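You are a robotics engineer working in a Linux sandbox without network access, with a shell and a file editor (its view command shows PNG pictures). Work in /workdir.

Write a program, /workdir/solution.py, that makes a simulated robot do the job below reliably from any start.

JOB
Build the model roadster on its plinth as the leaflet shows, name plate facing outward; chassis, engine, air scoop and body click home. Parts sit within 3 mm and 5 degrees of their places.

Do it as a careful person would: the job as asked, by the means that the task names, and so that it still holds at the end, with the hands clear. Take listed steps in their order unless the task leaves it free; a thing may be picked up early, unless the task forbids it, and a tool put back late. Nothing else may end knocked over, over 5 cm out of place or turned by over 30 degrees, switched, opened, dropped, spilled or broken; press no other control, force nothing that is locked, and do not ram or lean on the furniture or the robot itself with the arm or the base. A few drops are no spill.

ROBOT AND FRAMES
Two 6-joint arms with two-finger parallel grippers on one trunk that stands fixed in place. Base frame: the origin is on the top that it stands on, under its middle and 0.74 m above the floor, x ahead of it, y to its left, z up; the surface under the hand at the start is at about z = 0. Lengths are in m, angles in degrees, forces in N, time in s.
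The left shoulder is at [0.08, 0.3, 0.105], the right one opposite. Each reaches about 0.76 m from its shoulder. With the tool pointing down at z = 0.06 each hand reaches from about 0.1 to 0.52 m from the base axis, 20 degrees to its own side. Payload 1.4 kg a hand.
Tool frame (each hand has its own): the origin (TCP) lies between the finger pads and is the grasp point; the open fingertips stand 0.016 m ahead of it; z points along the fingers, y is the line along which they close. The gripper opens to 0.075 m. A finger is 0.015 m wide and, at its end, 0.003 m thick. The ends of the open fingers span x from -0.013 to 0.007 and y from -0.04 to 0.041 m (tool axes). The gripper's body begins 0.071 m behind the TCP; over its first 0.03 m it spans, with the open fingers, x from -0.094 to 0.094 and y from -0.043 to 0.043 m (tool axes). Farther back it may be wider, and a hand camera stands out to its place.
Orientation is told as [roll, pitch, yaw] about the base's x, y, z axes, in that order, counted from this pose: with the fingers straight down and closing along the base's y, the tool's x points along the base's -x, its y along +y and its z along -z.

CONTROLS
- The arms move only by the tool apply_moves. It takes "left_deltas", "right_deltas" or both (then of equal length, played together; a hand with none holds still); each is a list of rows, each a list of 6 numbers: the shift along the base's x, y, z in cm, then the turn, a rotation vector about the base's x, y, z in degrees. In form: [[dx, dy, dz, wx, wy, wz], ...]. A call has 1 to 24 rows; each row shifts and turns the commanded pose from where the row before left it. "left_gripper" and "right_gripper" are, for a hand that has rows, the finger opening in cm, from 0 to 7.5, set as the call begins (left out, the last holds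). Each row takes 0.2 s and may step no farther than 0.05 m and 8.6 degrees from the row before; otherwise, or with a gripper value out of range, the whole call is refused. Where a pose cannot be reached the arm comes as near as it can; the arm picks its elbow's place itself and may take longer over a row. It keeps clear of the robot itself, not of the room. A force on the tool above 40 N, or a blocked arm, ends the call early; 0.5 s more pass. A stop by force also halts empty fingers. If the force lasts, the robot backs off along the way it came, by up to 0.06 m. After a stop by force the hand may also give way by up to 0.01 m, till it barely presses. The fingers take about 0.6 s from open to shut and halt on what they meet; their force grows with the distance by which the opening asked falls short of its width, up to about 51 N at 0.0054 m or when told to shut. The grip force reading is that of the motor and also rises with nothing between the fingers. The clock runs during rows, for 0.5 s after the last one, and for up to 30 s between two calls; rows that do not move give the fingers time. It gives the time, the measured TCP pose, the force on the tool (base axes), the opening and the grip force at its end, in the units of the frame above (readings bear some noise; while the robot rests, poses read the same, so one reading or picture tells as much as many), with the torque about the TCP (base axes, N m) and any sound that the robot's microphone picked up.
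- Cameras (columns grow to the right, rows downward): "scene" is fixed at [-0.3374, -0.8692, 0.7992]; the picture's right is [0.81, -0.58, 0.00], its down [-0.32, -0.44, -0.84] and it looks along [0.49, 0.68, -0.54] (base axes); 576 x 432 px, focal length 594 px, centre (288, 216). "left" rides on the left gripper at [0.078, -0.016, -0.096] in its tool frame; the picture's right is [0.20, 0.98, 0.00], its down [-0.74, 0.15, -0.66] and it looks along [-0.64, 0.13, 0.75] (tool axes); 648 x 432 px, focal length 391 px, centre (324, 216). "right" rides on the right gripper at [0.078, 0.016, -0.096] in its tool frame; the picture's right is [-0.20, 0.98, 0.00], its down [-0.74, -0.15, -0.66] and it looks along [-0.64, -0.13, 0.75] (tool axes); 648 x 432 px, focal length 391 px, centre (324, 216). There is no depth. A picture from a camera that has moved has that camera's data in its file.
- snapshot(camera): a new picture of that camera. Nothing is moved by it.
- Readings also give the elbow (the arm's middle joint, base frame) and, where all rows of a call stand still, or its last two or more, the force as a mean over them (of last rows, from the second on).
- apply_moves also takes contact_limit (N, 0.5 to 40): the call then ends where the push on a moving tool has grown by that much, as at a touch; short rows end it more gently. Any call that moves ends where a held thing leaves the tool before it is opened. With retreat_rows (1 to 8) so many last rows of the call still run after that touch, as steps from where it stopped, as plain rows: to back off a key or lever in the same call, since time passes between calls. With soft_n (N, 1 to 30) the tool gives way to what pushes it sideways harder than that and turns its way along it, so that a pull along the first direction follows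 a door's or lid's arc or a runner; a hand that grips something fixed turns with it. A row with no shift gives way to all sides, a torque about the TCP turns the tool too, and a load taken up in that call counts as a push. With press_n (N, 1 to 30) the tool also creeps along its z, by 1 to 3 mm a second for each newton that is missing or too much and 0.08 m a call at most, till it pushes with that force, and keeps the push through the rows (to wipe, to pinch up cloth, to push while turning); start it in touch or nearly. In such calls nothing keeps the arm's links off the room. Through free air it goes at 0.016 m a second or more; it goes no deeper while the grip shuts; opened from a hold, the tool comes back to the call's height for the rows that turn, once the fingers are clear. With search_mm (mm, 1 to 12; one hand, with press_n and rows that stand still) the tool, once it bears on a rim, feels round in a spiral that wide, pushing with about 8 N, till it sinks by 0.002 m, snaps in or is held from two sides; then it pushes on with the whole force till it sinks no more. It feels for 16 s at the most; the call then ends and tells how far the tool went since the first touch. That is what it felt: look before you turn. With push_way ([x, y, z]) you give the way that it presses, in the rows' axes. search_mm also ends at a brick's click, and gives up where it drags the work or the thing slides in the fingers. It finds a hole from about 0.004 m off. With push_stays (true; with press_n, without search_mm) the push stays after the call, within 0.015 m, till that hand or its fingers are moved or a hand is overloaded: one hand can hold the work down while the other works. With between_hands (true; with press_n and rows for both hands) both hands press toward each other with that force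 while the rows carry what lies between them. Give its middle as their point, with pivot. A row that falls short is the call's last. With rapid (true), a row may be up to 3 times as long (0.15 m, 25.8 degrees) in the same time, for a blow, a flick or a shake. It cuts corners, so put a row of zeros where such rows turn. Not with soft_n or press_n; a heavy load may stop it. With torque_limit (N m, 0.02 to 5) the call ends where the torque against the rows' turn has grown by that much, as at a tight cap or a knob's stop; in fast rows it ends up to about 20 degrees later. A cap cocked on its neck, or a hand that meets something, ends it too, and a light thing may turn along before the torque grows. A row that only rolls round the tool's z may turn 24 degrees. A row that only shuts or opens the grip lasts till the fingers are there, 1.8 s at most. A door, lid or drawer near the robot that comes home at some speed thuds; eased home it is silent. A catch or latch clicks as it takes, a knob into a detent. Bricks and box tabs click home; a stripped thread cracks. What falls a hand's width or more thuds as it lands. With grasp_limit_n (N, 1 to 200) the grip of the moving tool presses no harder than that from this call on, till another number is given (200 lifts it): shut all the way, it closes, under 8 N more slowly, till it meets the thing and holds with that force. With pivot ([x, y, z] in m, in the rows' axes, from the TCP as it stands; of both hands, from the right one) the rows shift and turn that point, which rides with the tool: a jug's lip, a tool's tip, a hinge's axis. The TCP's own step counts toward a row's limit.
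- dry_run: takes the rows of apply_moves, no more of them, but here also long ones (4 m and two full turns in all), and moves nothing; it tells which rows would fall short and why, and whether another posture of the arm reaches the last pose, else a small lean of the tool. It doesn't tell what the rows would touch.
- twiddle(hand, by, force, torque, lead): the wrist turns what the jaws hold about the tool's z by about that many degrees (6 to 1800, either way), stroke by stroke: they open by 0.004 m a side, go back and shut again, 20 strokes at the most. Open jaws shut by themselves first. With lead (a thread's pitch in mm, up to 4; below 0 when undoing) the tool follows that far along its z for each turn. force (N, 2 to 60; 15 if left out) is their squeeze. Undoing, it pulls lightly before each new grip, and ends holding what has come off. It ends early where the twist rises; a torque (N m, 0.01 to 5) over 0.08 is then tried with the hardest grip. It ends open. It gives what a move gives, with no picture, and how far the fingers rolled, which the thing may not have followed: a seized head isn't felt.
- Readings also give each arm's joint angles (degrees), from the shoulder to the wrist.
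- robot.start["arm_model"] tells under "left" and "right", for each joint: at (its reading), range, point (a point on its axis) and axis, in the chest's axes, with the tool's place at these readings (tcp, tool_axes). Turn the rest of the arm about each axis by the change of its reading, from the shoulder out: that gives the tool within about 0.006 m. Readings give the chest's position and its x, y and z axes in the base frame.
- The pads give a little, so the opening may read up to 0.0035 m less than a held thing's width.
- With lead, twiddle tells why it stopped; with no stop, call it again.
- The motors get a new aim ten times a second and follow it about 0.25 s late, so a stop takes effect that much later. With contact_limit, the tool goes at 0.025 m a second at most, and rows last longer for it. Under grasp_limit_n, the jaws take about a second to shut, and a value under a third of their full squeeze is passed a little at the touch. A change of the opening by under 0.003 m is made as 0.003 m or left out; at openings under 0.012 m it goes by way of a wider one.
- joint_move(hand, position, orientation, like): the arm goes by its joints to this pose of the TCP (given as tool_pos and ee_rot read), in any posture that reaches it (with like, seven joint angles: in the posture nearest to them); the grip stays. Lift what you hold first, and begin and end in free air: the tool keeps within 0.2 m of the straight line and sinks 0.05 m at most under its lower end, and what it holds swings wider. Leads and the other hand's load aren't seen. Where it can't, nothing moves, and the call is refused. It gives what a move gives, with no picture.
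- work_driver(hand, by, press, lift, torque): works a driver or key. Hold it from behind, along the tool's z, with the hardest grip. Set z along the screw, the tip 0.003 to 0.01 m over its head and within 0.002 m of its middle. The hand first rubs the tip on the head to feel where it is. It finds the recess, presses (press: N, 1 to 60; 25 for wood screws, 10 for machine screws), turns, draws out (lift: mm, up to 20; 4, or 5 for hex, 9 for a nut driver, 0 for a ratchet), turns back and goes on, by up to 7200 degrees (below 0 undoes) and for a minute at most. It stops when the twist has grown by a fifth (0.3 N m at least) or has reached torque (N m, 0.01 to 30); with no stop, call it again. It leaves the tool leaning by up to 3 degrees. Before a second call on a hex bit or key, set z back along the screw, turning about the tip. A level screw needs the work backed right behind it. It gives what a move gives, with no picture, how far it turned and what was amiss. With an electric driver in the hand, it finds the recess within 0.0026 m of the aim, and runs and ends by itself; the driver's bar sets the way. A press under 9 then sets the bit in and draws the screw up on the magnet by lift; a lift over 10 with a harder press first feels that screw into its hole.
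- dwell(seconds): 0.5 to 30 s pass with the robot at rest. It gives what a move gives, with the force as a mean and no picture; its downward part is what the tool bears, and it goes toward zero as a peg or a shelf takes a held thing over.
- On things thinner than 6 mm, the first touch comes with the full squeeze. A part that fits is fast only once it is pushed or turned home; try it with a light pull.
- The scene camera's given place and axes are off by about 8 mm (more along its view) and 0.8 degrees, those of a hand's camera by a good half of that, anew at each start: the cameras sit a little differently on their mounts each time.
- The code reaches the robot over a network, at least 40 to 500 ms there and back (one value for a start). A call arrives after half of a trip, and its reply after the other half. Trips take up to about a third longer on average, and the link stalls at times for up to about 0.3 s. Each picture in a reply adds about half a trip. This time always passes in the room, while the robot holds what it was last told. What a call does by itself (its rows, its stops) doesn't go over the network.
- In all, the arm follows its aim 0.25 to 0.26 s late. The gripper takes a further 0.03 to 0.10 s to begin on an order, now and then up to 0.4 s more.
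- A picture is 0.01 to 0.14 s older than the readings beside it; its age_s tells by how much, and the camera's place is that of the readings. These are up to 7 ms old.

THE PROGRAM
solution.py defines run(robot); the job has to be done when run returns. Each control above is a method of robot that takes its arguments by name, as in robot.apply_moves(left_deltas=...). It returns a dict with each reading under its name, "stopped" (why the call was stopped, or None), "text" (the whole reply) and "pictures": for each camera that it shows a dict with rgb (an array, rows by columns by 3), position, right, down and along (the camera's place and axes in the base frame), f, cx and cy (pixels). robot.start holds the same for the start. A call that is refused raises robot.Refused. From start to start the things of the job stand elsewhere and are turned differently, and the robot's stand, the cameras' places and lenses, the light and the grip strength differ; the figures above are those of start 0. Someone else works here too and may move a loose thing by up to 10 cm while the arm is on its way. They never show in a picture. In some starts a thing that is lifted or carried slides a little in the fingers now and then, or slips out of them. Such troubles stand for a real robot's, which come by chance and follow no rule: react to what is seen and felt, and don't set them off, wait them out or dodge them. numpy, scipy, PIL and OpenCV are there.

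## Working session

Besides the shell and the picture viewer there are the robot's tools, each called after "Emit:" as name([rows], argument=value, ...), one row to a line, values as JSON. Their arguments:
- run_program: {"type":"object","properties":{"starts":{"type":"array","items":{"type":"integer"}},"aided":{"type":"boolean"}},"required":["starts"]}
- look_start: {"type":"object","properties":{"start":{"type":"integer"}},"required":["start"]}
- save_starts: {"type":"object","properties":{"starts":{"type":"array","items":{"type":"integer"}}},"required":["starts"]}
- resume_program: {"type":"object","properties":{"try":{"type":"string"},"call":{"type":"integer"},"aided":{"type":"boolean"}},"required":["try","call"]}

Start 0 reads:
clock: 0.0
left_tool_pos: [0.3933, 0.2963, 0.1165]
left_ee_rot: [-0.3, 2.1, 0.0]
left_wrist_force: [-0.3, -0.5, 0.8]
left_moment: [-0.02, 0.0, 0.0]
left_opening: 0.075
left_grasp_force: 0.1
left_joint angles: [0.4, 25.6, 0.0, 75.5, 81.0, 89.7, 0.5]
left_elbow: [0.1939, 0.2992, 0.3431]
right_tool_pos: [0.396, -0.2968, 0.1218]
right_ee_rot: [0.3, 2.2, 0.0]
right_wrist_force: [0.5, 1.1, -0.3]
right_moment: [-0.01, 0.0, -0.01]
right_opening: 0.075
right_grasp_force: 0.0
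right_joint angles: [0.3, 26.5, 0.0, 73.0, 82.7, 89.7, 0.4]
right_elbow: [0.198, -0.299, 0.3411]
chest position: [0.0, -0.0, 0.105]
chest axes: [[1.0, 0.0, 0.0], [0.0, 1.0, 0.0], [0.0, 0.0, 1.0]]
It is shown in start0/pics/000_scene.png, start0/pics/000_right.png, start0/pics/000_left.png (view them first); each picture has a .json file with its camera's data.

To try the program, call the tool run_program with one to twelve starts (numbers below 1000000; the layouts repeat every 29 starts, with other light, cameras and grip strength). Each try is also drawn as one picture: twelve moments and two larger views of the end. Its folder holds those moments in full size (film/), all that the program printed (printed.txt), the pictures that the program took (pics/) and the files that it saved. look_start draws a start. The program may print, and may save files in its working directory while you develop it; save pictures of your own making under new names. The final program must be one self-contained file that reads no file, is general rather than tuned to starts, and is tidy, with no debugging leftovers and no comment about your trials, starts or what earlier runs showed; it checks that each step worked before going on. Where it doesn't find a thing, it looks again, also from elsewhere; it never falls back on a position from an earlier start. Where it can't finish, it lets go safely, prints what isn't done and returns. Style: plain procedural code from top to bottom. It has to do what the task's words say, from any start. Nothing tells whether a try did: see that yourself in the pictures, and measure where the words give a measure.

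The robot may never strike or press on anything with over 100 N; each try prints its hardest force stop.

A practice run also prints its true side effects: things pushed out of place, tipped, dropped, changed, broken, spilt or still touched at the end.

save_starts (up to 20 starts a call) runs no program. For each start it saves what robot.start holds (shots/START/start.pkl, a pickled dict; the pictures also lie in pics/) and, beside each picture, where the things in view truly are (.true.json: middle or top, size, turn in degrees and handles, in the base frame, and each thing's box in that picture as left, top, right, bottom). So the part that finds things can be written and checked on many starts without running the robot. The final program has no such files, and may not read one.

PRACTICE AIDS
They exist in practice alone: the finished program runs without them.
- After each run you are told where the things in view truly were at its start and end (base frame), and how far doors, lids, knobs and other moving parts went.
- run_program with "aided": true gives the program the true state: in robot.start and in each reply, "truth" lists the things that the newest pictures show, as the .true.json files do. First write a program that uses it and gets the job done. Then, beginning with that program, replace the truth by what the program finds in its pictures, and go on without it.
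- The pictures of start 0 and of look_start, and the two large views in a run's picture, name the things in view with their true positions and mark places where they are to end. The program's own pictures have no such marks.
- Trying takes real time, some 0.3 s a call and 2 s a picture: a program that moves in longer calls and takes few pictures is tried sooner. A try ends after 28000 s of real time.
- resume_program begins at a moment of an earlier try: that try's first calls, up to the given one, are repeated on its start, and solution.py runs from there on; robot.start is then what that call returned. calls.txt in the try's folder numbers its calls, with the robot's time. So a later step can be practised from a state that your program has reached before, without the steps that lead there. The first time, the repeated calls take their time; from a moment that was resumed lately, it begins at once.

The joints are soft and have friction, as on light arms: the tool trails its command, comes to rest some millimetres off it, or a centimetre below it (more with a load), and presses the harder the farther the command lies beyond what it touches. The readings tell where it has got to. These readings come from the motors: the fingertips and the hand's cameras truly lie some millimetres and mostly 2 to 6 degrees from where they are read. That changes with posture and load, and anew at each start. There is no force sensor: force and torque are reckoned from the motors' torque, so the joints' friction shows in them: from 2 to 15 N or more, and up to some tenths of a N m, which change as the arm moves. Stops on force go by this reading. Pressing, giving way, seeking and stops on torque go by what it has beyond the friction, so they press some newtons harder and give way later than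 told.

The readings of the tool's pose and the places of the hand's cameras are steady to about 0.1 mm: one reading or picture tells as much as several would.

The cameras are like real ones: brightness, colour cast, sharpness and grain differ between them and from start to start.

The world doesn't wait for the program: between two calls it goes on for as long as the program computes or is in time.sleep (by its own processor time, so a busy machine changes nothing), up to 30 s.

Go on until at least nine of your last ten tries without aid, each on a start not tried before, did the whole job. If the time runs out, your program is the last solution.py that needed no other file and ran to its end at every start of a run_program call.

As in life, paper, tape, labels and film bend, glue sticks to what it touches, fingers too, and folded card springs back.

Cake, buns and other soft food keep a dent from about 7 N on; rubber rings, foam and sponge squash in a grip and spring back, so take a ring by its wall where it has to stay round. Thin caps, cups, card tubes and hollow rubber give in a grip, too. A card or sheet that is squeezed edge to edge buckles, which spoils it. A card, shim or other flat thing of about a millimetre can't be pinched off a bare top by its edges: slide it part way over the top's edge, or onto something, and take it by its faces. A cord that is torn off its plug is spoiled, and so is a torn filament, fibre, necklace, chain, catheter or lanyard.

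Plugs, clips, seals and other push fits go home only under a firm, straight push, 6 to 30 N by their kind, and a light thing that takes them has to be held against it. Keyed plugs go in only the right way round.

```bash
cd /workdir; ls -laR . | head -50; for f in start0/pics/*.json; do echo $f; cat $f; echo; done; nproc; free -g; python3 -V; pip list 2>/dev/null
```

```text
.:
total 16
drwxr-xr-x  4 agent agent 4096 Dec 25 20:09 .
drwxr-xr-x 22 root  root  4096 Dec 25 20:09 ..
drwxr-xr-x  2 agent agent 4096 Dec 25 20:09 pics
drwxr-xr-x  3 agent agent 4096 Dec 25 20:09 start0

./pics:
total 8
drwxr-xr-x 2 agent agent 4096 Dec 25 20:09 .
drwxr-xr-x 4 agent agent 4096 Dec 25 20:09 ..

./start0:
total 12
drwxr-xr-x 3 agent agent 4096 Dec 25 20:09 .
drwxr-xr-x 4 agent agent 4096 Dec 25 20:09 ..
drwxr-xr-x 2 agent agent 4096 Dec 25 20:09 pics

./start0/pics:
total 1016
drwxr-xr-x 2 agent agent   4096 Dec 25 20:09 .
drwxr-xr-x 3 agent agent   4096 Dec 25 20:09 ..
-rw-r--r-- 1 agent agent    197 Jan  1  1970 000_left.json
-rw-r--r-- 1 agent agent 394116 Jan  1  1970 000_left.png
-rw-r--r-- 1 agent agent    199 Jan  1  1970 000_right.json
-rw-r--r-- 1 agent agent 291740 Jan  1  1970 000_right.png
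-rw-r--r-- 1 agent agent    199 Jan  1  1970 000_scene.json
-rw-r--r-- 1 agent agent 326326 Jan  1  1970 000_scene.png
start0/pics/000_left.json
{"position": [0.3194, 0.2803, 0.2148], "right": [-0.2041, 0.9789, 0.0024], "down": [0.7616, 0.1573, 0.6287], "along": [0.615, 0.1302, -0.7777], "f": 390.9, "cx": 324.0, "cy": 216.0, "age_s": 0.035}
start0/pics/000_right.json
{"position": [0.3208, -0.281, 0.2211], "right": [0.203, 0.9792, -0.0013], "down": [0.7627, -0.1573, 0.6273], "along": [0.6141, -0.1283, -0.7787], "f": 390.9, "cx": 324.0, "cy": 216.0, "age_s": 0.027}
start0/pics/000_scene.json
{"position": [-0.3374, -0.8692, 0.7992], "right": [0.8127, -0.5827, 0.0], "down": [-0.3152, -0.4396, -0.8411], "along": [0.4901, 0.6835, -0.541], "f": 593.5, "cx": 288.0, "cy": 216.0, "age_s": 0.085}
2
               total        used        free      shared  buff/cache   available
Mem:               3           0           3           0           0           3
Swap:              0           0           0
Python 3.13.15
```

View /workdir/start0/pics/000_scene.png

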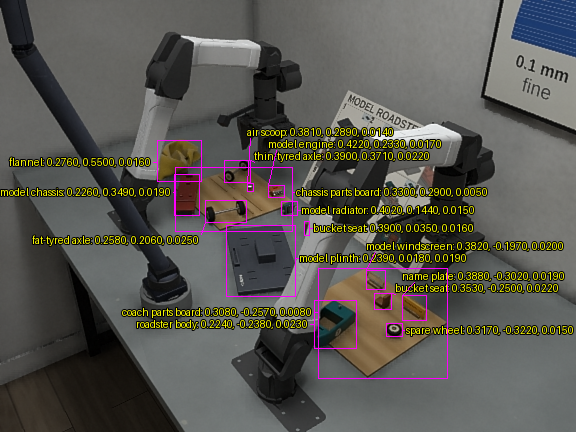

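View /workdir/start0/pics/000_right.png

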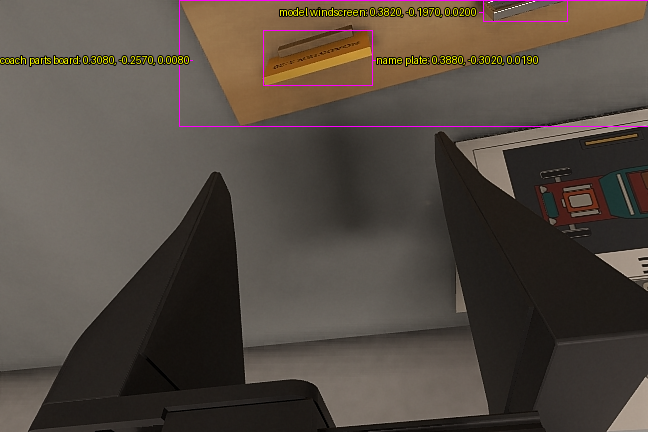

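View /workdir/start0/pics/000_left.png

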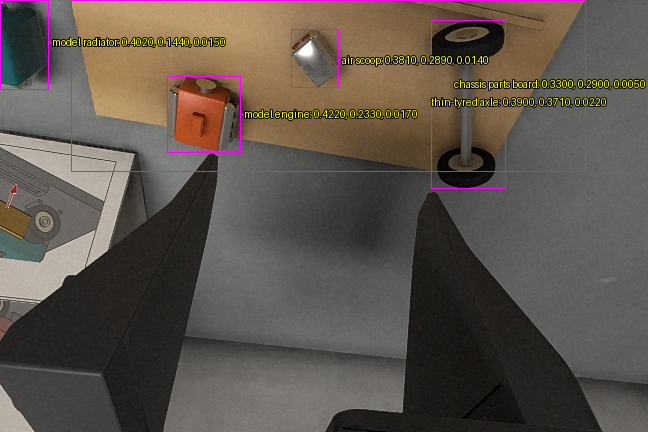

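Emit:
save_starts(starts=[0,1,2,3,4,5,6,7,8,9,10,11,12,13,14,15,16,17,18,19])

```text
shots/0: start.pkl, pics/000_scene.true.json, pics/000_right.true.json, pics/000_left.true.json
shots/1: start.pkl, pics/000_scene.true.json, pics/000_right.true.json, pics/000_left.true.json
shots/2: start.pkl, pics/000_scene.true.json, pics/000_right.true.json, pics/000_left.true.json
shots/3: start.pkl, pics/000_scene.true.json, pics/000_right.true.json, pics/000_left.true.json
shots/4: start.pkl, pics/000_scene.true.json, pics/000_right.true.json, pics/000_left.true.json
shots/5: start.pkl, pics/000_scene.true.json, pics/000_right.true.json, pics/000_left.true.json
shots/6: start.pkl, pics/000_scene.true.json, pics/000_right.true.json, pics/000_left.true.json
shots/7: start.pkl, pics/000_scene.true.json, pics/000_right.true.json, pics/000_left.true.json
shots/8: start.pkl, pics/000_scene.true.json, pics/000_right.true.json, pics/000_left.true.json
shots/9: start.pkl, pics/000_scene.true.json, pics/000_right.true.json, pics/000_left.true.json
shots/10: start.pkl, pics/000_scene.true.json, pics/000_right.true.json, pics/000_left.true.json
shots/11: start.pkl, pics/000_scene.true.json, pics/000_right.true.json, pics/000_left.true.json
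shots/12: start.pkl, pics/000_scene.true.json, pics/000_right.true.json, pics/000_left.true.json
shots/13: start.pkl, pics/000_scene.true.json, pics/000_right.true.json, pics/000_left.true.json
shots/14: start.pkl, pics/000_scene.true.json, pics/000_right.true.json, pics/000_left.true.json
shots/15: start.pkl, pics/000_scene.true.json, pics/000_right.true.json, pics/000_left.true.json
shots/16: start.pkl, pics/000_scene.true.json, pics/000_right.true.json, pics/000_left.true.json
shots/17: start.pkl, pics/000_scene.true.json, pics/000_right.true.json, pics/000_left.true.json
shots/18: start.pkl, pics/000_scene.true.json, pics/000_right.true.json, pics/000_left.true.json
shots/19: start.pkl, pics/000_scene.true.json, pics/000_right.true.json, pics/000_left.true.json
```

Emit:
look_start(start=1)

```text
clock: 0.0
left_tool_pos: [0.3061, 0.2968, 0.1268]
left_ee_rot: [-0.3, 0.8, 0.1]
left_wrist_force: [0.6, 0.0, 0.1]
left_moment: [0.01, 0.04, 0.01]
left_opening: 0.075
left_grasp_force: 0.1
left_joint angles: [0.4, 4.6, 0.0, 99.5, 76.7, 89.7, 0.5]
left_elbow: [0.101, 0.3, 0.3678]
right_tool_pos: [0.3963, -0.2965, 0.1266]
right_ee_rot: [0.3, 1.9, -0.1]
right_wrist_force: [0.6, -0.1, 0.4]
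right_moment: [-0.01, -0.01, 0.02]
right_opening: 0.075
right_grasp_force: 0.0
right_joint angles: [0.4, 26.4, 0.0, 71.9, 83.6, 89.7, 0.5]
right_elbow: [0.198, -0.2989, 0.3411]
chest position: [0.0, 0.0, 0.105]
chest axes: [[1.0, 0.0, 0.0], [0.0, 1.0, 0.0], [0.0, 0.0, 1.0]]
pictures: runs/002_start1/pics/000_scene.png, runs/002_start1/pics/000_right.png, runs/002_start1/pics/000_left.png
```

```bash
cd /workdir; ls -R shots/0 runs; cat shots/0/pics/000_scene.true.json; echo; python3 -c "
import pickle
d=pickle.load(open('shots/0/start.pkl','rb'))
for k,v in d.items():
    if k=='pictures':
        for c,p in v.items(): print(c,{a:(b if a!='rgb' else b.shape) for a,b in p.items()})
    else: print(k,':',v)
"; python3 -c "
import numpy, scipy, cv2, PIL; print(numpy.__version__, scipy.__version__, cv2.__version__, PIL.__version__)"; python3 -c "import matplotlib" ; python3 -c "import torch"; python3 -c "import sklearn"; which gcc g++ cc
```

```text
runs:
002_start1

runs/002_start1:
pics

runs/002_start1/pics:
000_left.json
000_left.png
000_right.json
000_right.png
000_scene.json
000_scene.png

shots/0:
pics
start.pkl

shots/0/pics:
000_left.json
000_left.png
000_left.true.json
000_right.json
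000_right.png
000_right.true.json
000_scene.json
000_scene.png
000_scene.true.json
{"time_s": 0.0, "things": [{"name": "model plinth", "centre": [0.239, 0.018, 0.019], "size": [0.23, 0.135, 0.038], "yaw": -114.0, "tilt": 0, "foot_top_z": [0.0, 0.038], "box": [226, 225, 295, 296]}, {"name": "thin-tyred axle", "centre": [0.39, 0.371, 0.022], "size": [0.032, 0.081, 0.032], "yaw": 114.0, "tilt": 0, "foot_top_z": [0.006, 0.038], "box": [224, 160, 250, 182]}, {"name": "fat-tyred axle", "centre": [0.258, 0.206, 0.025], "size": [0.038, 0.093, 0.038], "yaw": -101.0, "tilt": 0, "foot_top_z": [0.006, 0.044], "box": [205, 200, 246, 222]}, {"name": "model radiator", "centre": [0.402, 0.144, 0.015], "size": [0.012, 0.047, 0.03], "yaw": -93.0, "tilt": 0, "foot_top_z": [0.0, 0.03], "box": [281, 201, 297, 215]}, {"name": "bucket seat", "centre": [0.39, 0.035, 0.016], "size": [0.027, 0.02, 0.032], "yaw": -85.0, "tilt": 0, "foot_top_z": [0.0, 0.032], "box": [304, 221, 309, 235]}, {"name": "bucket seat", "centre": [0.353, -0.25, 0.022], "size": [0.027, 0.02, 0.032], "yaw": 96.0, "tilt": 0, "foot_top_z": [0.006, 0.038], "box": [374, 293, 391, 309]}, {"name": "spare wheel", "centre": [0.317, -0.322, 0.015], "size": [0.03, 0.03, 0.009], "yaw": -86.0, "tilt": 0, "foot_top_z": [0.01, 0.019], "box": [386, 323, 402, 336]}, {"name": "model windscreen", "centre": [0.382, -0.197, 0.02], "size": [0.004, 0.048, 0.028], "yaw": -176.0, "tilt": 0, "foot_top_z": [0.006, 0.034], "box": [366, 270, 385, 289]}, {"name": "name plate", "centre": [0.388, -0.302, 0.019], "size": [0.054, 0.004, 0.026], "yaw": -86.0, "tilt": 0, "foot_top_z": [0.006, 0.032], "box": [402, 295, 426, 320]}, {"name": "model chassis", "centre": [0.226, 0.349, 0.019], "size": [0.176, 0.05, 0.025], "yaw": 58.0, "tilt": 0, "foot_top_z": [0.006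, 0.031], "box": [174, 174, 199, 215]}, {"name": "model engine", "centre": [0.422, 0.233, 0.017], "size": [0.035, 0.036, 0.022], "yaw": 173.0, "tilt": 0, "foot_top_z": [0.006, 0.028], "box": [268, 185, 284, 197]}, {"name": "air scoop", "centre": [0.381, 0.289, 0.014], "size": [0.022, 0.014, 0.015], "yaw": -132.0, "tilt": 0, "foot_top_z": [0.006, 0.021], "box": [247, 183, 253, 191]}, {"name": "roadster body", "centre": [0.224, -0.238, 0.023], "size": [0.112, 0.058, 0.034], "yaw": -169.0, "tilt": 0, "foot_top_z": [0.006, 0.04], "box": [314, 300, 356, 348]}, {"name": "chassis parts board", "centre": [0.33, 0.29, 0.005], "size": [0.24, 0.22, 0.009], "yaw": -90.0, "tilt": 0, "foot_top_z": [0.0, 0.009], "box": [175, 167, 292, 231]}, {"name": "coach parts board", "centre": [0.308, -0.257, 0.008], "size": [0.22, 0.22, 0.016], "yaw": -86.0, "tilt": 0, "foot_top_z": [0.0, 0.016], "box": [318, 268, 447, 378]}, {"name": "flannel", "centre": [0.276, 0.55, 0.016], "corners": [[0.198, 0.481, 0.001], [0.285, 0.467, 0.019], [0.392, 0.6, 0.001], [0.19, 0.636, 0.004]], "top_z": 0.049, "own_corners": [[0.392, 0.6, 0.001], [0.328, 0.517, 0.001], [0.198, 0.481, 0.001], [0.202, 0.631, 0.001]], "lies_open": 0.33, "box": [157, 140, 201, 181]}]}
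stopped : None
text : clock: 0.0
left_tool_pos: [0.3933, 0.2963, 0.1165]
left_ee_rot: [-0.3, 2.1, 0.0]
left_wrist_force: [-0.3, -0.5, 0.8]
left_moment: [-0.02, 0.0, 0.0]
left_opening: 0.075
left_grasp_force: 0.1
left_joint angles: [0.4, 25.6, 0.0, 75.5, 81.0, 89.7, 0.5]
left_elbow: [0.1939, 0.2992, 0.3431]
right_tool_pos: [0.396, -0.2968, 0.1218]
right_ee_rot: [0.3, 2.2, 0.0]
right_wrist_force: [0.5, 1.1, -0.3]
right_moment: [-0.01, 0.0, -0.01]
right_opening: 0.075
right_grasp_force: 0.0
right_joint angles: [0.3, 26.5, 0.0, 73.0, 82.7, 89.7, 0.4]
right_elbow: [0.198, -0.299, 0.3411]
chest position: [0.0, -0.0, 0.105]
chest axes: [[1.0, 0.0, 0.0], [0.0, 1.0, 0.0], [0.0, 0.0, 1.0]]
clock : 0.0
left_tool_pos : [0.3933, 0.2963, 0.1165]
left_ee_rot : [-0.3, 2.1, 0.0]
left_wrist_force : [-0.3, -0.5, 0.8]
left_moment : [-0.02, 0.0, 0.0]
left_opening : 0.075
left_grasp_force : 0.1
left_joint angles : [0.4, 25.6, 0.0, 75.5, 81.0, 89.7, 0.5]
left_elbow : [0.1939, 0.2992, 0.3431]
right_tool_pos : [0.396, -0.2968, 0.1218]
right_ee_rot : [0.3, 2.2, 0.0]
right_wrist_force : [0.5, 1.1, -0.3]
right_moment : [-0.01, 0.0, -0.01]
right_opening : 0.075
right_grasp_force : 0.0
right_joint angles : [0.3, 26.5, 0.0, 73.0, 82.7, 89.7, 0.4]
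right_elbow : [0.198, -0.299, 0.3411]
chest position : [0.0, -0.0, 0.105]
chest axes : [[1.0, 0.0, 0.0], [0.0, 1.0, 0.0], [0.0, 0.0, 1.0]]
scene {'position': array([-0.3374, -0.8692,  0.7992]), 'right': array([ 0.8127, -0.5827,  0.    ]), 'down': array([-0.3152, -0.4396, -0.8411]), 'along': array([ 0.4901,  0.6835, -0.541 ]), 'f': 593.5, 'cx': 288.0, 'cy': 216.0, 'age_s': 0.085, 'rgb': (432, 576, 3)}
right {'position': array([ 0.3208, -0.281 ,  0.2211]), 'right': array([ 0.203 ,  0.9792, -0.0013]), 'down': array([ 0.7627, -0.1573,  0.6273]), 'along': array([ 0.6141, -0.1283, -0.7787]), 'f': 390.9, 'cx': 324.0, 'cy': 216.0, 'age_s': 0.027, 'rgb': (432, 648, 3)}
left {'position': array([0.3194, 0.2803, 0.2148]), 'right': array([-0.2041,  0.9789,  0.0024]), 'down': array([0.7616, 0.1573, 0.6287]), 'along': array([ 0.615 ,  0.1302, -0.7777]), 'f': 390.9, 'cx': 324.0, 'cy': 216.0, 'age_s': 0.035, 'rgb': (432, 648, 3)}
arm_model : {'left': {'at': [0.4, 25.61, 0.0, 75.45, 81.04, 89.66, 0.45], 'range': [[-148.0, 173.0], [-88.0, 118.0], [0.0, 0.0], [2.0, 175.0], [-88.0, 88.0], [2.0, 178.0], [-118.0, 118.0]], 'point': [[0.06, 0.3, -0.0409], [0.08, 0.2998, 0.0], [0.08, 0.2998, 0.0], [0.1941, 0.299, 0.2381], [0.4461, 0.2973, 0.25], [0.4828, 0.297, 0.1746], [0.442, 0.2971, 0.1408]], 'axis': [[0.0, 0.0, -1.0], [0.0071, 1.0, 0.0], [0.0, 0.0, 0.0], [0.0071, 1.0, 0.0], [0.0071, 1.0, 0.0], [0.9993, -0.0071, -0.0367], [0.0367, 0.0057, 0.9993]], 'slides': [False, False, False, False, False, False, False], 'tcp': [0.3933, 0.2963, 0.0115], 'tool_axes': [[-0.9993, -0.0009, 0.0367], [-0.0011, 1.0, -0.0056], [-0.0367, -0.0057, -0.9993]]}, 'right': {'at': [0.33, 26.49, 0.0, 72.99, 82.73, 89.65, 0.35], 'range': [[-148.0, 173.0], [-88.0, 118.0], [0.0, 0.0], [2.0, 175.0], [-88.0, 88.0], [2.0, 178.0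], [-118.0, 118.0]], 'point': [[0.06, -0.3, -0.0409], [0.08, -0.2999, 0.0], [0.08, -0.2999, 0.0], [0.1977, -0.2992, 0.2363], [0.4493, -0.2977, 0.2552], [0.4859, -0.2976, 0.1797], [0.4451, -0.2976, 0.146]], 'axis': [[0.0, 0.0, 1.0], [-0.0057, 1.0, 0.0], [0.0, 0.0, 0.0], [-0.0057, 1.0, 0.0], [-0.0057, 1.0, 0.0], [-0.9992, -0.0057, 0.0384], [-0.0385, 0.0058, -0.9992]], 'slides': [False, False, False, False, False, False, False], 'tcp': [0.3961, -0.2968, 0.0168], 'tool_axes': [[-0.9993, 0.0004, 0.0385], [0.0006, 1.0, 0.0058], [-0.0385, 0.0058, -0.9992]]}}
2.3.5 1.16.1 4.12.0 12.3.0Traceback (most recent call last):
  File "<string>", line 1, in <module>
    import matplotlib
ModuleNotFoundError: No module named 'matplotlib'
Traceback (most recent call last):
  File "<string>", line 1, in <module>
    import torch
ModuleNotFoundError: No module named 'torch'
Traceback (most recent call last):
  File "<string>", line 1, in <module>
    import sklearn
ModuleNotFoundError: No module named 'sklearn'
which: no gcc in (/usr/local/sbin:/usr/local/bin:/usr/sbin:/usr/bin:/sbin:/bin)
which: no g++ in (/usr/local/sbin:/usr/local/bin:/usr/sbin:/usr/bin:/sbin:/bin)
which: no cc in (/usr/local/sbin:/usr/local/bin:/usr/sbin:/usr/bin:/sbin:/bin)
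```

View /workdir/runs/002_start1/pics/000_scene.png

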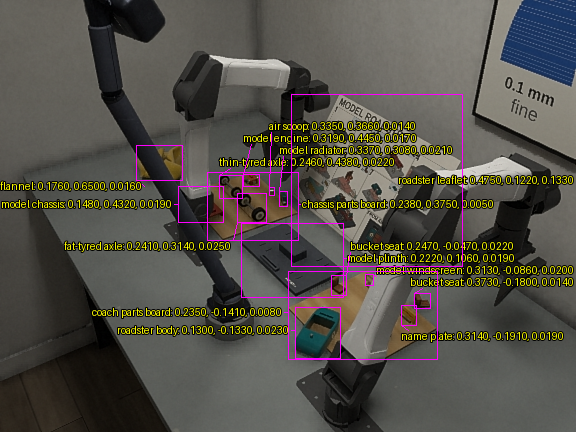

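Emit:
save_starts(starts=[20,21,22,23,24,25,26,27,28,29,30,31])

```text
shots/20: start.pkl, pics/000_scene.true.json, pics/000_right.true.json, pics/000_left.true.json
shots/21: start.pkl, pics/000_scene.true.json, pics/000_right.true.json, pics/000_left.true.json
shots/22: start.pkl, pics/000_scene.true.json, pics/000_right.true.json, pics/000_left.true.json
shots/23: start.pkl, pics/000_scene.true.json, pics/000_right.true.json, pics/000_left.true.json
shots/24: start.pkl, pics/000_scene.true.json, pics/000_right.true.json, pics/000_left.true.json
shots/25: start.pkl, pics/000_scene.true.json, pics/000_right.true.json, pics/000_left.true.json
shots/26: start.pkl, pics/000_scene.true.json, pics/000_right.true.json, pics/000_left.true.json
shots/27: start.pkl, pics/000_scene.true.json, pics/000_right.true.json, pics/000_left.true.json
shots/28: start.pkl, pics/000_scene.true.json, pics/000_right.true.json, pics/000_left.true.json
shots/29: start.pkl, pics/000_scene.true.json, pics/000_right.true.json, pics/000_left.true.json
shots/30: start.pkl, pics/000_scene.true.json, pics/000_right.true.json, pics/000_left.true.json
shots/31: start.pkl, pics/000_scene.true.json, pics/000_right.true.json, pics/000_left.true.json
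```

```bash
cd /workdir; mkdir -p dev; cat > dev/tab.py <<'E'
import json,glob,pickle,numpy as np
from collections import defaultdict
T=defaultdict(list)
for s in range(32):
    seen={}
    for c in ['scene','left','right']:
        try: d=json.load(open(f'shots/{s}/pics/000_{c}.true.json'))
        except: continue
        for t in d['things']:
            seen[(t['name'],tuple(t['centre']))]=t
    for (n,c),t in seen.items(): T[n].append((s,c,t.get('yaw'),t.get('tilt'),t.get('size')))
for n,l in T.items():
    print(n,len(l),set(tuple(x[4]) for x in l if x[4]))
    print('  ',' | '.join(f"{s}:{c[0]:.2f},{c[1]:.2f},{c[2]*1000:.0f} {y and int(y)}{' T%d'%t if t else ''}" for s,c,y,t,_ in l))
E
python3 dev/tab.py
```

```text
model plinth 32 {(0.23, 0.135, 0.038)}
   0:0.24,0.02,19 -114 | 1:0.22,0.11,19 -88 | 2:0.25,0.08,19 24 | 3:0.38,-0.07,19 -94 | 4:0.34,0.05,19 -169 | 5:0.27,0.08,19 -89 | 6:0.37,0.06,19 16 | 7:0.31,0.07,19 147 | 8:0.39,0.08,19 -176 | 9:0.36,0.01,19 166 | 10:0.31,0.07,19 3 | 11:0.27,0.10,19 -173 | 12:0.32,0.03,19 174 | 13:0.35,0.04,19 -172 | 14:0.34,0.12,19 -175 | 15:0.32,0.06,19 166 | 16:0.32,-0.05,19 1 | 17:0.22,0.10,19 171 | 18:0.36,0.08,19 -164 | 19:0.27,-0.09,19 -25 | 20:0.30,0.07,19 -87 | 21:0.34,-0.05,19 4 | 22:0.37,0.08,19 -98 | 23:0.35,0.05,19 11 | 24:0.28,0.03,19 -90 | 25:0.35,-0.03,19 13 | 26:0.30,0.06,19 -167 | 27:0.30,0.11,19 95 | 28:0.33,0.01,19 -99 | 29:0.24,0.02,19 -114 | 30:0.22,0.11,19 -88 | 31:0.25,0.08,19 24
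thin-tyred axle 32 {(0.032, 0.081, 0.032)}
   0:0.39,0.37,22 114 | 1:0.25,0.44,22 -2 T3 | 2:0.34,0.40,22 0.0 T3 | 3:0.39,0.25,22 0.0 T3 | 4:0.39,0.40,22 0.0 T3 | 5:0.34,0.40,22 0.0 T2 | 6:0.39,0.41,22 -1 T3 | 7:0.38,0.41,22 -1 T3 | 8:0.39,0.40,22 0.0 T3 | 9:0.39,0.30,22 0.0 T3 | 10:0.39,0.40,22 0.0 T3 | 11:0.34,0.40,22 2 T3 | 12:0.34,0.35,22 -2 T3 | 13:0.39,0.40,22 0.0 T3 | 14:0.34,0.40,22 0.0 T3 | 15:0.38,0.41,22 -12 T2 | 16:0.39,0.25,22 0.0 T3 | 17:0.30,0.41,22 98 | 18:0.39,0.40,22 0.0 T3 | 19:0.34,0.25,22 0.0 T3 | 20:0.34,0.40,22 0.0 T3 | 21:0.39,0.30,22 0.0 T3 | 22:0.34,0.40,22 0.0 T3 | 23:0.34,0.40,22 7 T3 | 24:0.32,0.37,22 2 T3 | 25:0.39,0.30,22 0.0 T3 | 26:0.34,0.40,22 0.0 T3 | 27:0.39,0.45,22 0.0 T3 | 28:0.34,0.35,22 0.0 T3 | 29:0.39,0.37,22 114 | 30:0.25,0.44,22 -2 T3 | 31:0.34,0.40,22 0.0 T3
fat-tyred axle 32 {(0.038, 0.093, 0.038)}
   0:0.26,0.21,25 -101 | 1:0.24,0.31,25 -2 T2 | 2:0.38,0.26,25 -176 | 3:0.38,0.13,25 0.0 T2 | 4:0.38,0.28,25 0.0 T2 | 5:0.31,0.28,26 -147 T4 | 6:0.38,0.28,25 -1 T2 | 7:0.28,0.35,25 169 | 8:0.41,0.24,23 175 T4 | 9:0.38,0.18,25 0.0 T2 | 10:0.38,0.28,25 0.0 T2 | 11:0.34,0.28,25 2 T2 | 12:0.34,0.23,25 -2 T2 | 13:0.50,0.38,23 -61 T4 | 14:0.33,0.28,25 0.0 T2 | 15:0.40,0.29,25 -12 T82 | 16:0.38,0.13,25 0.0 T2 | 17:0.28,0.28,25 0.0 T2 | 18:0.38,0.28,25 0.0 T2 | 19:0.33,0.13,25 0.0 T2 | 20:0.33,0.28,25 0.0 T2 | 21:0.38,0.18,25 0.0 T2 | 22:0.33,0.28,25 0.0 T2 | 23:0.32,0.14,19 95 T143 | 24:0.35,0.23,25 173 | 25:0.38,0.18,25 0.0 T2 | 26:0.33,0.28,25 0.0 T2 | 27:0.38,0.33,25 0.0 T2 | 28:0.33,0.23,25 0.0 T2 | 29:0.26,0.21,25 -101 | 30:0.24,0.31,25 -2 T2 | 31:0.38,0.26,25 -176
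model radiator 32 {(0.012, 0.047, 0.03)}
   0:0.40,0.14,15 -93 | 1:0.34,0.31,21 160 | 2:0.45,0.21,15 -179 | 3:0.46,0.21,21 -140 | 4:0.30,0.20,9 90 T98 | 5:0.29,0.41,21 -170 | 6:0.39,0.20,15 -85 | 7:0.44,0.29,21 168 | 8:0.50,0.19,15 156 | 9:0.47,0.15,21 -74 | 10:0.48,0.24,21 -25 | 11:0.41,0.23,21 -91 | 12:0.25,0.19,21 -137 | 13:0.46,0.24,21 135 | 14:0.38,0.32,21 -168 | 15:0.49,0.32,15 169 | 16:0.46,0.12,21 180 | 17:0.35,0.23,21 157 | 18:0.51,0.26,6 12 T90 | 19:0.41,0.14,21 2 | 20:0.42,0.26,21 68 | 21:0.45,0.20,21 73 | 22:0.39,0.37,21 -87 | 23:0.41,0.23,21 104 | 24:0.40,0.23,21 -178 | 25:0.48,0.20,21 -82 | 26:0.40,0.24,21 -114 | 27:0.48,0.24,15 -44 | 28:0.42,0.18,21 129 | 29:0.40,0.14,15 -93 | 30:0.34,0.31,21 160 | 31:0.45,0.21,15 -179
bucket seat 58 {(0.027, 0.02, 0.032)}
   0:0.39,0.04,16 -85 | 0:0.35,-0.25,22 96 | 1:0.25,-0.05,22 -79 | 1:0.37,-0.18,14 153 T90 | 2:0.23,-0.06,14 -47 T90 | 2:0.31,-0.14,22 -41 | 3:0.38,-0.22,20 77 T16 | 3:0.39,-0.35,22 -104 | 4:0.41,-0.18,22 -11 | 5:0.35,-0.07,20 -76 T20 | 5:0.45,-0.10,20 -33 T16 | 6:0.41,-0.08,22 98 | 6:0.41,-0.19,22 25 | 7:0.28,-0.09,22 45 | 8:0.32,-0.05,16 -27 | 8:0.40,-0.19,22 -39 | 9:0.41,-0.17,19 11 T21 | 9:0.49,-0.22,22 129 | 10:0.39,-0.05,14 -125 T90 | 10:0.29,-0.29,22 172 | 11:0.36,-0.07,19 -16 T17 | 11:0.28,-0.29,22 -153 | 12:0.34,-0.16,22 -90 | 12:0.42,-0.13,22 -178 | 13:0.29,-0.09,22 83 | 14:0.38,-0.05,16 -39 | 14:0.38,-0.22,22 6 | 15:0.38,-0.09,22 78 | 15:0.32,-0.25,22 -72 | 16:0.41,-0.23,22 -116 | 16:0.47,-0.45,19 -84 T15 | 17:0.33,-0.06,16 -120 | 17:0.14,-0.27,14 -7 T90 | 18:0.47,-0.23,22 18 | 19:0.37,-0.23,22 26 | 19:0.30,-0.33,22 172 | 20:0.34,-0.07,20 129 T16 | 20:0.43,-0.31,19 -69 T13 | 21:0.39,-0.21,22 -90 | 21:0.49,-0.26,22 -29 | 22:0.34,-0.09,22 -154 | 22:0.41,-0.33,10 0.0 T90 | 23:0.37,-0.11,22 -90 |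 23:0.40,-0.20,22 5 | 24:0.36,-0.14,22 -65 | 24:0.28,-0.30,22 -120 | 25:0.38,-0.17,22 95 | 25:0.33,-0.40,19 -99 T16 | 26:0.30,-0.06,16 22 | 26:0.30,-0.31,21 40 T19 | 27:0.42,-0.04,22 36 | 28:0.36,-0.16,22 -29 | 28:0.28,-0.35,22 25 | 29:0.39,0.04,16 -85 | 29:0.35,-0.25,22 96 | 30:0.37,-0.18,14 153 T90 | 31:0.23,-0.06,14 -47 T90 | 31:0.31,-0.14,22 -41
spare wheel 30 {(0.03, 0.03, 0.009)}
   0:0.32,-0.32,15 -86 | 2:0.30,-0.25,15 -80 | 3:0.40,-0.40,15 -89 | 4:0.38,-0.28,15 -83 | 6:0.39,-0.26,15 -85 | 7:0.38,-0.26,15 -92 | 8:0.38,-0.27,15 -85 | 9:0.40,-0.36,15 -92 | 10:0.38,-0.26,15 -91 | 11:0.34,-0.26,15 -89 | 12:0.34,-0.30,15 -90 | 13:0.39,-0.26,15 -90 | 14:0.34,-0.27,15 -86 | 15:0.40,-0.26,15 -83 | 16:0.39,-0.40,15 -86 | 17:0.29,-0.26,15 -91 | 18:0.38,-0.28,15 -78 | 19:0.34,-0.41,15 -90 | 20:0.34,-0.26,15 -90 | 21:0.39,-0.35,15 -90 | 22:0.34,-0.26,15 -90 | 23:0.37,-0.25,15 -90 | 24:0.34,-0.31,15 -93 | 25:0.38,-0.35,15 -91 | 26:0.34,-0.26,15 -90 | 27:0.40,-0.22,15 -88 | 28:0.35,-0.31,15 -90 | 29:0.32,-0.32,15 -86 | 30:0.24,-0.21,15 -90 | 31:0.30,-0.25,15 -80
model windscreen 31 {(0.004, 0.048, 0.028)}
   0:0.38,-0.20,20 -176 | 1:0.31,-0.09,20 -180 | 2:0.35,-0.12,20 -170 | 3:0.47,-0.28,20 -179 | 4:0.44,-0.15,20 -173 | 5:0.41,-0.14,20 -180 | 6:0.45,-0.13,20 -175 | 7:0.46,-0.14,20 178 | 8:0.44,-0.14,20 -175 | 9:0.47,-0.25,20 178 | 10:0.46,-0.14,20 179 | 11:0.41,-0.14,20 -179 | 12:0.41,-0.18,20 180 | 13:0.46,-0.14,20 180 | 14:0.40,-0.14,20 -176 | 15:0.46,-0.13,20 -173 | 16:0.46,-0.27,20 -176 | 17:0.36,-0.14,20 179 | 18:0.42,-0.14,20 -168 | 19:0.41,-0.28,20 180 | 20:0.41,-0.14,20 -180 | 21:0.46,-0.23,20 180 | 22:0.41,-0.14,20 180 | 23:0.45,-0.13,20 -180 | 24:0.42,-0.19,20 177 | 25:0.46,-0.23,20 179 | 26:0.41,-0.14,20 180 | 28:0.42,-0.19,20 -180 | 29:0.38,-0.20,20 -176 | 30:0.31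,-0.09,20 -180 | 31:0.35,-0.12,20 -170
name plate 32 {(0.054, 0.004, 0.026)}
   0:0.39,-0.30,19 -86 | 1:0.31,-0.19,19 -90 | 2:0.37,-0.22,19 -80 | 3:0.47,-0.39,19 -89 | 4:0.45,-0.25,19 -83 | 5:0.41,-0.24,19 -90 | 6:0.46,-0.24,19 -85 | 7:0.45,-0.25,19 -92 | 8:0.45,-0.24,19 -85 | 9:0.47,-0.35,19 -92 | 10:0.46,-0.24,19 -91 | 11:0.41,-0.25,19 -89 | 12:0.41,-0.29,19 -90 | 13:0.46,-0.24,19 -90 | 14:0.41,-0.24,19 -86 | 15:0.47,-0.23,19 -83 | 16:0.47,-0.38,19 -86 | 17:0.36,-0.24,19 -91 | 18:0.45,-0.25,19 -78 | 19:0.41,-0.39,19 -90 | 20:0.41,-0.24,19 -90 | 21:0.46,-0.34,19 -90 | 22:0.41,-0.24,19 -90 | 23:0.45,-0.24,19 -90 | 24:0.42,-0.30,19 -93 | 25:0.45,-0.33,19 -91 | 26:0.41,-0.24,19 -90 | 27:0.47,-0.20,19 -88 | 28:0.42,-0.30,19 -90 | 29:0.39,-0.30,19 -86 | 30:0.31,-0.19,19 -90 | 31:0.37,-0.22,19 -80
model chassis 32 {(0.176, 0.05, 0.025)}
   0:0.23,0.35,19 58 | 1:0.15,0.43,19 -90 | 2:0.22,0.34,19 -69 | 3:0.27,0.27,19 -58 | 4:0.27,0.37,18 71 T6 | 5:0.21,0.33,17 81 T8 | 6:0.28,0.29,19 118 | 7:0.26,0.24,18 171 T3 | 8:0.26,0.33,18 -36 T4 | 9:0.27,0.30,18 -141 T4 | 10:0.26,0.27,18 153 T3 | 11:0.24,0.29,19 81 | 12:0.26,0.33,19 71 | 13:0.27,0.41,18 -179 T4 | 14:0.24,0.36,19 -100 | 15:0.29,0.40,19 93 | 16:0.27,0.16,19 131 | 17:0.21,0.34,19 -90 | 18:0.31,0.34,19 -90 | 19:0.21,0.23,18 -38 T4 | 20:0.26,0.34,19 -90 | 21:0.27,0.22,19 73 | 22:0.26,0.34,19 -90 | 23:0.27,0.32,19 -83 | 24:0.25,0.30,19 -88 | 25:0.26,0.26,18 -121 T4 | 26:0.25,0.39,19 -81 | 27:0.26,0.44,18 113 T5 | 28:0.26,0.29,19 -90 | 29:0.23,0.35,19 58 | 30:0.15,0.43,19 -90 | 31:0.22,0.34,19 -69
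model engine 32 {(0.035, 0.036, 0.022)}
   0:0.42,0.23,17 173 | 1:0.32,0.45,17 -92 | 2:0.42,0.43,17 158 | 3:0.46,0.26,17 -90 | 4:0.45,0.25,17 114 | 5:0.45,0.40,15 17 T13 | 6:0.49,0.40,17 -173 | 7:0.50,0.40,15 -72 T16 | 8:0.50,0.40,15 -88 T19 | 9:0.48,0.33,17 -5 | 10:0.48,0.36,17 75 | 11:0.43,0.27,17 -22 | 12:0.40,0.33,17 -125 | 13:0.33,0.34,17 98 | 14:0.41,0.41,17 -90 | 15:0.48,0.39,16 -52 T15 | 16:0.48,0.25,17 -128 | 17:0.37,0.36,17 19 | 18:0.49,0.41,16 -162 T15 | 19:0.40,0.22,17 86 | 20:0.41,0.41,17 -90 | 21:0.45,0.27,17 -59 | 22:0.42,0.29,17 45 | 23:0.44,0.42,17 -106 T18 | 24:0.39,0.35,17 -105 | 25:0.47,0.29,17 -46 | 26:0.41,0.41,17 -90 | 27:0.49,0.45,16 154 T15 | 28:0.44,0.35,17 -110 | 29:0.42,0.23,17 173 | 30:0.32,0.45,17 -92 | 31:0.42,0.43,17 158
air scoop 32 {(0.022, 0.014, 0.015)}
   0:0.38,0.29,14 -132 | 1:0.34,0.37,14 57 | 2:0.39,0.36,14 42 | 3:0.27,0.15,14 74 | 4:0.45,0.36,14 14 | 5:0.41,0.34,14 -90 | 6:0.49,0.24,14 137 | 7:0.28,0.42,14 158 | 8:0.43,0.43,14 28 | 9:0.30,0.17,14 142 | 10:0.32,0.39,14 105 | 11:0.38,0.36,14 84 | 12:0.46,0.25,7 87 T90 | 13:0.33,0.24,14 34 | 14:0.42,0.32,14 -137 | 15:0.44,0.34,14 -99 | 16:0.28,0.05,8 -114 | 17:0.41,0.29,7 -119 T90 | 18:0.26,0.38,8 86 | 19:0.28,0.05,8 23 | 20:0.44,0.20,8 -25 | 21:0.50,0.14,7 80 T90 | 22:0.45,0.23,12 -116 T25 | 23:0.39,0.38,14 -5 | 24:0.44,0.19,12 -51 T22 | 25:0.50,0.15,7 -71 T90 | 26:0.41,0.37,14 0.0 | 27:0.46,0.39,14 -90 | 28:0.41,0.27,14 -102 | 29:0.38,0.29,14 -132 | 30:0.34,0.37,14 57 | 31:0.39,0.36,14 42
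roadster body 32 {(0.112, 0.058, 0.034)}
   0:0.22,-0.24,23 -169 | 1:0.13,-0.13,23 28 | 2:0.23,-0.24,23 -86 | 3:0.33,-0.41,23 -87 | 4:0.27,-0.24,23 -107 | 5:0.23,-0.12,23 -4 | 6:0.29,-0.14,23 -143 | 7:0.27,-0.21,23 26 | 8:0.30,-0.28,23 84 | 9:0.30,-0.27,23 -179 | 10:0.27,-0.15,23 125 | 11:0.26,-0.14,23 102 | 12:0.25,-0.24,23 167 | 13:0.29,-0.21,23 -42 | 14:0.23,-0.12,23 120 | 15:0.31,-0.13,23 -87 | 16:0.26,-0.24,21 -29 T4 | 17:0.17,-0.09,22 157 T5 | 18:0.29,-0.24,23 -83 | 19:0.23,-0.27,23 -90 | 20:0.22,-0.13,23 -50 T6 | 21:0.27,-0.33,23 168 | 22:0.22,-0.16,23 52 T7 | 23:0.30,-0.24,23 75 | 24:0.24,-0.17,23 -170 | 25:0.28,-0.30,23 17 | 26:0.23,-0.16,23 -16 | 27:0.30,-0.24,23 -39 | 28:0.24,-0.24,23 -7 | 29:0.22,-0.24,23 -169 | 30:0.13,-0.13,23 28 | 31:0.23,-0.24,23 -86
chassis parts board 32 {(0.24, 0.22, 0.009)}
   0:0.33,0.29,5 -90 | 1:0.24,0.38,5 -92 | 2:0.33,0.34,5 -90 | 3:0.38,0.19,5 -90 | 4:0.38,0.34,5 -90 | 5:0.33,0.34,5 -90 | 6:0.38,0.34,5 -91 | 7:0.38,0.34,5 -91 | 8:0.38,0.34,5 -90 | 9:0.38,0.24,5 -90 | 10:0.38,0.34,5 -90 | 11:0.34,0.34,5 -88 | 12:0.33,0.29,5 -92 | 13:0.39,0.34,5 -90 | 14:0.33,0.34,5 -90 | 15:0.36,0.35,5 -102 | 16:0.38,0.19,5 -90 | 17:0.28,0.34,5 -90 | 18:0.38,0.34,5 -90 | 19:0.33,0.19,5 -90 | 20:0.33,0.34,5 -90 | 21:0.38,0.24,5 -90 | 22:0.33,0.34,5 -90 | 23:0.34,0.33,5 -83 | 24:0.32,0.30,5 -88 | 25:0.38,0.24,5 -90 | 26:0.33,0.34,5 -90 | 27:0.38,0.39,5 -90 | 28:0.33,0.29,5 -90 | 29:0.33,0.29,5 -90 | 30:0.24,0.38,5 -92 | 31:0.33,0.34,5 -90
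coach parts board 32 {(0.22, 0.22, 0.016)}
   0:0.31,-0.26,8 -86 | 1:0.23,-0.14,8 -90 | 2:0.28,-0.19,8 -80 | 3:0.40,-0.34,8 -89 | 4:0.37,-0.21,8 -83 | 5:0.33,-0.19,8 -90 | 6:0.38,-0.20,8 -85 | 7:0.38,-0.19,8 -92 | 8:0.37,-0.20,8 -85 | 9:0.39,-0.30,8 -92 | 10:0.38,-0.19,8 -91 | 11:0.33,-0.20,8 -89 | 12:0.33,-0.24,8 -90 | 13:0.38,-0.19,8 -90 | 14:0.33,-0.20,8 -86 | 15:0.39,-0.19,8 -83 | 16:0.38,-0.33,8 -86 | 17:0.28,-0.19,8 -91 | 18:0.36,-0.21,8 -78 | 19:0.33,-0.34,8 -90 | 20:0.33,-0.19,8 -90 | 21:0.38,-0.29,8 -90 | 22:0.33,-0.19,8 -90 | 23:0.37,-0.19,8 -90 | 24:0.34,-0.24,8 -93 | 25:0.38,-0.28,8 -91 | 26:0.33,-0.19,8 -90 | 27:0.39,-0.15,8 -88 | 28:0.34,-0.25,8 -90 | 29:0.31,-0.26,8 -86 | 30:0.23,-0.14,8 -90 | 31:0.28,-0.19,8 -80
flannel 18 set()
   0:0.28,0.55,16 None | 1:0.18,0.65,16 None | 3:0.33,0.45,16 None | 4:0.33,0.60,16 None | 5:0.28,0.60,16 None | 7:0.33,0.60,16 None | 9:0.33,0.50,16 None | 12:0.28,0.55,16 None | 13:0.33,0.60,16 None | 16:0.33,0.45,16 None | 18:0.33,0.60,16 None | 21:0.33,0.50,16 None | 24:0.28,0.55,16 None | 25:0.33,0.50,16 None | 27:0.33,0.65,16 None | 28:0.28,0.55,16 None | 29:0.28,0.55,16 None | 30:0.18,0.65,16 None
roadster leaflet 22 {(0.42, 0.193, 0.265)}
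   1:0.47,0.12,133 -90 | 2:0.57,0.09,133 -91 | 4:0.62,0.08,133 -90 | 5:0.57,0.07,133 -90 | 6:0.61,0.05,133 -90 | 7:0.61,0.11,133 -90 | 8:0.62,0.07,133 -90 | 10:0.62,0.05,133 -90 | 11:0.57,-0.01,133 -90 | 13:0.62,0.11,133 -89 | 14:0.57,0.07,133 -90 | 15:0.62,0.07,133 -90 | 17:0.52,0.06,133 -91 | 18:0.62,0.04,133 -89 | 19:0.56,-0.14,133 -90 | 20:0.57,0.06,133 -91 | 22:0.57,0.07,133 -90 | 23:0.61,0.08,133 -87 | 26:0.56,0.09,133 -92 | 27:0.62,0.14,133 -89 | 30:0.47,0.12,133 -90 | 31:0.57,0.09,133 -91
orange t-shirt 1 set()
   27:0.12,-0.62,26 None
```

```bash
cd /workdir; cat > dev/mont.py <<'E'
import sys,cv2,numpy as np
def mont(files,out,cols=2,scale=1.0):
    ims=[cv2.imread(f) if isinstance(f,str) else f for f in files]
    if scale!=1: ims=[cv2.resize(i,None,fx=scale,fy=scale,interpolation=cv2.INTER_CUBIC if scale>1 else cv2.INTER_AREA) for i in ims]
    h=max(i.shape[0] for i in ims); w=max(i.shape[1] for i in ims)
    rows=(len(ims)+cols-1)//cols
    M=np.zeros((rows*h,cols*w,3),np.uint8)
    for k,i in enumerate(ims): M[k//cols*h:k//cols*h+i.shape[0],k%cols*w:k%cols*w+i.shape[1]]=i
    cv2.imwrite(out,M)
if __name__=='__main__':
    mont(sys.argv[4:],sys.argv[1],int(sys.argv[2]),float(sys.argv[3]))
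E
python3 dev/mont.py /tmp/m.png 2 1.3 shots/{0,4,13,22}/pics/000_scene.png; for s in 0 1 2 3 4 5 6 7; do cat shots/$s/pics/000_scene.json; echo; cat shots/$s/pics/000_left.json; echo; done
```

```text
{"position": [-0.3374, -0.8692, 0.7992], "right": [0.8127, -0.5827, 0.0], "down": [-0.3152, -0.4396, -0.8411], "along": [0.4901, 0.6835, -0.541], "f": 593.5, "cx": 288.0, "cy": 216.0, "age_s": 0.085}
{"position": [0.3194, 0.2803, 0.2148], "right": [-0.2041, 0.9789, 0.0024], "down": [0.7616, 0.1573, 0.6287], "along": [0.615, 0.1302, -0.7777], "f": 390.9, "cx": 324.0, "cy": 216.0, "age_s": 0.035}
{"position": [-0.3994, -0.7943, 0.891], "right": [0.828, -0.5608, 0.0], "down": [-0.3257, -0.4808, -0.8141], "along": [0.4565, 0.674, -0.5807], "f": 593.5, "cx": 288.0, "cy": 216.0, "age_s": 0.118}
{"position": [0.2297, 0.2817, 0.2236], "right": [-0.2048, 0.9788, -0.003], "down": [0.7466, 0.1582, 0.6462], "along": [0.633, 0.1302, -0.7631], "f": 390.9, "cx": 324.0, "cy": 216.0, "age_s": 0.111}
{"position": [-0.2813, 0.6242, 0.6683], "right": [-0.7062, -0.7081, 0.0], "down": [-0.4267, 0.4256, -0.798], "along": [0.565, -0.5635, -0.6027], "f": 559.8, "cx": 288.0, "cy": 216.0, "age_s": 0.089}
{"position": [0.3214, 0.2807, 0.2184], "right": [-0.2046, 0.9788, -0.003], "down": [0.7469, 0.158, 0.6459], "along": [0.6327, 0.1299, -0.7634], "f": 390.9, "cx": 324.0, "cy": 216.0, "age_s": 0.031}
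{"position": [-0.2056, 0.4497, 0.7326], "right": [-0.7047, -0.7095, 0.0], "down": [-0.4948, 0.4915, -0.7167], "along": [0.5085, -0.5051, -0.6974], "f": 515.3, "cx": 288.0, "cy": 216.0, "age_s": 0.041}
{"position": [0.3183, 0.2818, 0.2126], "right": [-0.2046, 0.9788, 0.0041], "down": [0.7628, 0.1568, 0.6273], "along": [0.6134, 0.1315, -0.7788], "f": 390.9, "cx": 324.0, "cy": 216.0, "age_s": 0.044}
{"position": [-0.2698, -1.0604, 1.2081], "right": [0.9066, -0.422, 0.0], "down": [-0.2826, -0.6072, -0.7426], "along": [0.3133, 0.6732, -0.6698], "f": 593.5, "cx": 288.0, "cy": 216.0, "age_s": 0.053}
{"position": [0.3199, 0.2809, 0.2149], "right": [-0.2044, 0.9789, -0.0018], "down": [0.7505, 0.1578, 0.6417], "along": [0.6285, 0.1298, -0.7669], "f": 390.9, "cx": 324.0, "cy": 216.0, "age_s": 0.031}
{"position": [-0.2567, -0.4664, 0.6796], "right": [0.7134, -0.7008, 0.0], "down": [-0.4166, -0.4241, -0.8041], "along": [0.5635, 0.5737, -0.5944], "f": 534.7, "cx": 288.0, "cy": 216.0, "age_s": 0.073}
{"position": [0.3209, 0.2814, 0.2215], "right": [-0.2015, 0.9794, -0.0028], "down": [0.7489, 0.1559, 0.6441], "along": [0.6313, 0.1277, -0.7649], "f": 390.9, "cx": 324.0, "cy": 216.0, "age_s": 0.039}
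{"position": [0.101, -0.0089, 1.0337], "right": [0.21, -0.9777, 0.0], "down": [-0.9494, -0.2039, -0.2389], "along": [0.2336, 0.0502, -0.971], "f": 586.1, "cx": 288.0, "cy": 216.0, "age_s": 0.104}
{"position": [0.3204, 0.281, 0.2071], "right": [-0.2023, 0.9793, 0.0017], "down": [0.7527, 0.1544, 0.6401], "along": [0.6266, 0.1308, -0.7683], "f": 390.9, "cx": 324.0, "cy": 216.0, "age_s": 0.042}
{"position": [-0.5616, -0.9285, 1.1553], "right": [0.7245, -0.6892, 0.0], "down": [-0.4151, -0.4364, -0.7983], "along": [0.5502, 0.5784, -0.6023], "f": 593.5, "cx": 288.0, "cy": 216.0, "age_s": 0.105}
{"position": [0.3207, 0.2814, 0.2156], "right": [-0.2053, 0.9787, -0.0024], "down": [0.7523, 0.1594, 0.6393], "along": [0.6261, 0.1295, -0.769], "f": 390.9, "cx": 324.0, "cy": 216.0, "age_s": 0.041}
```

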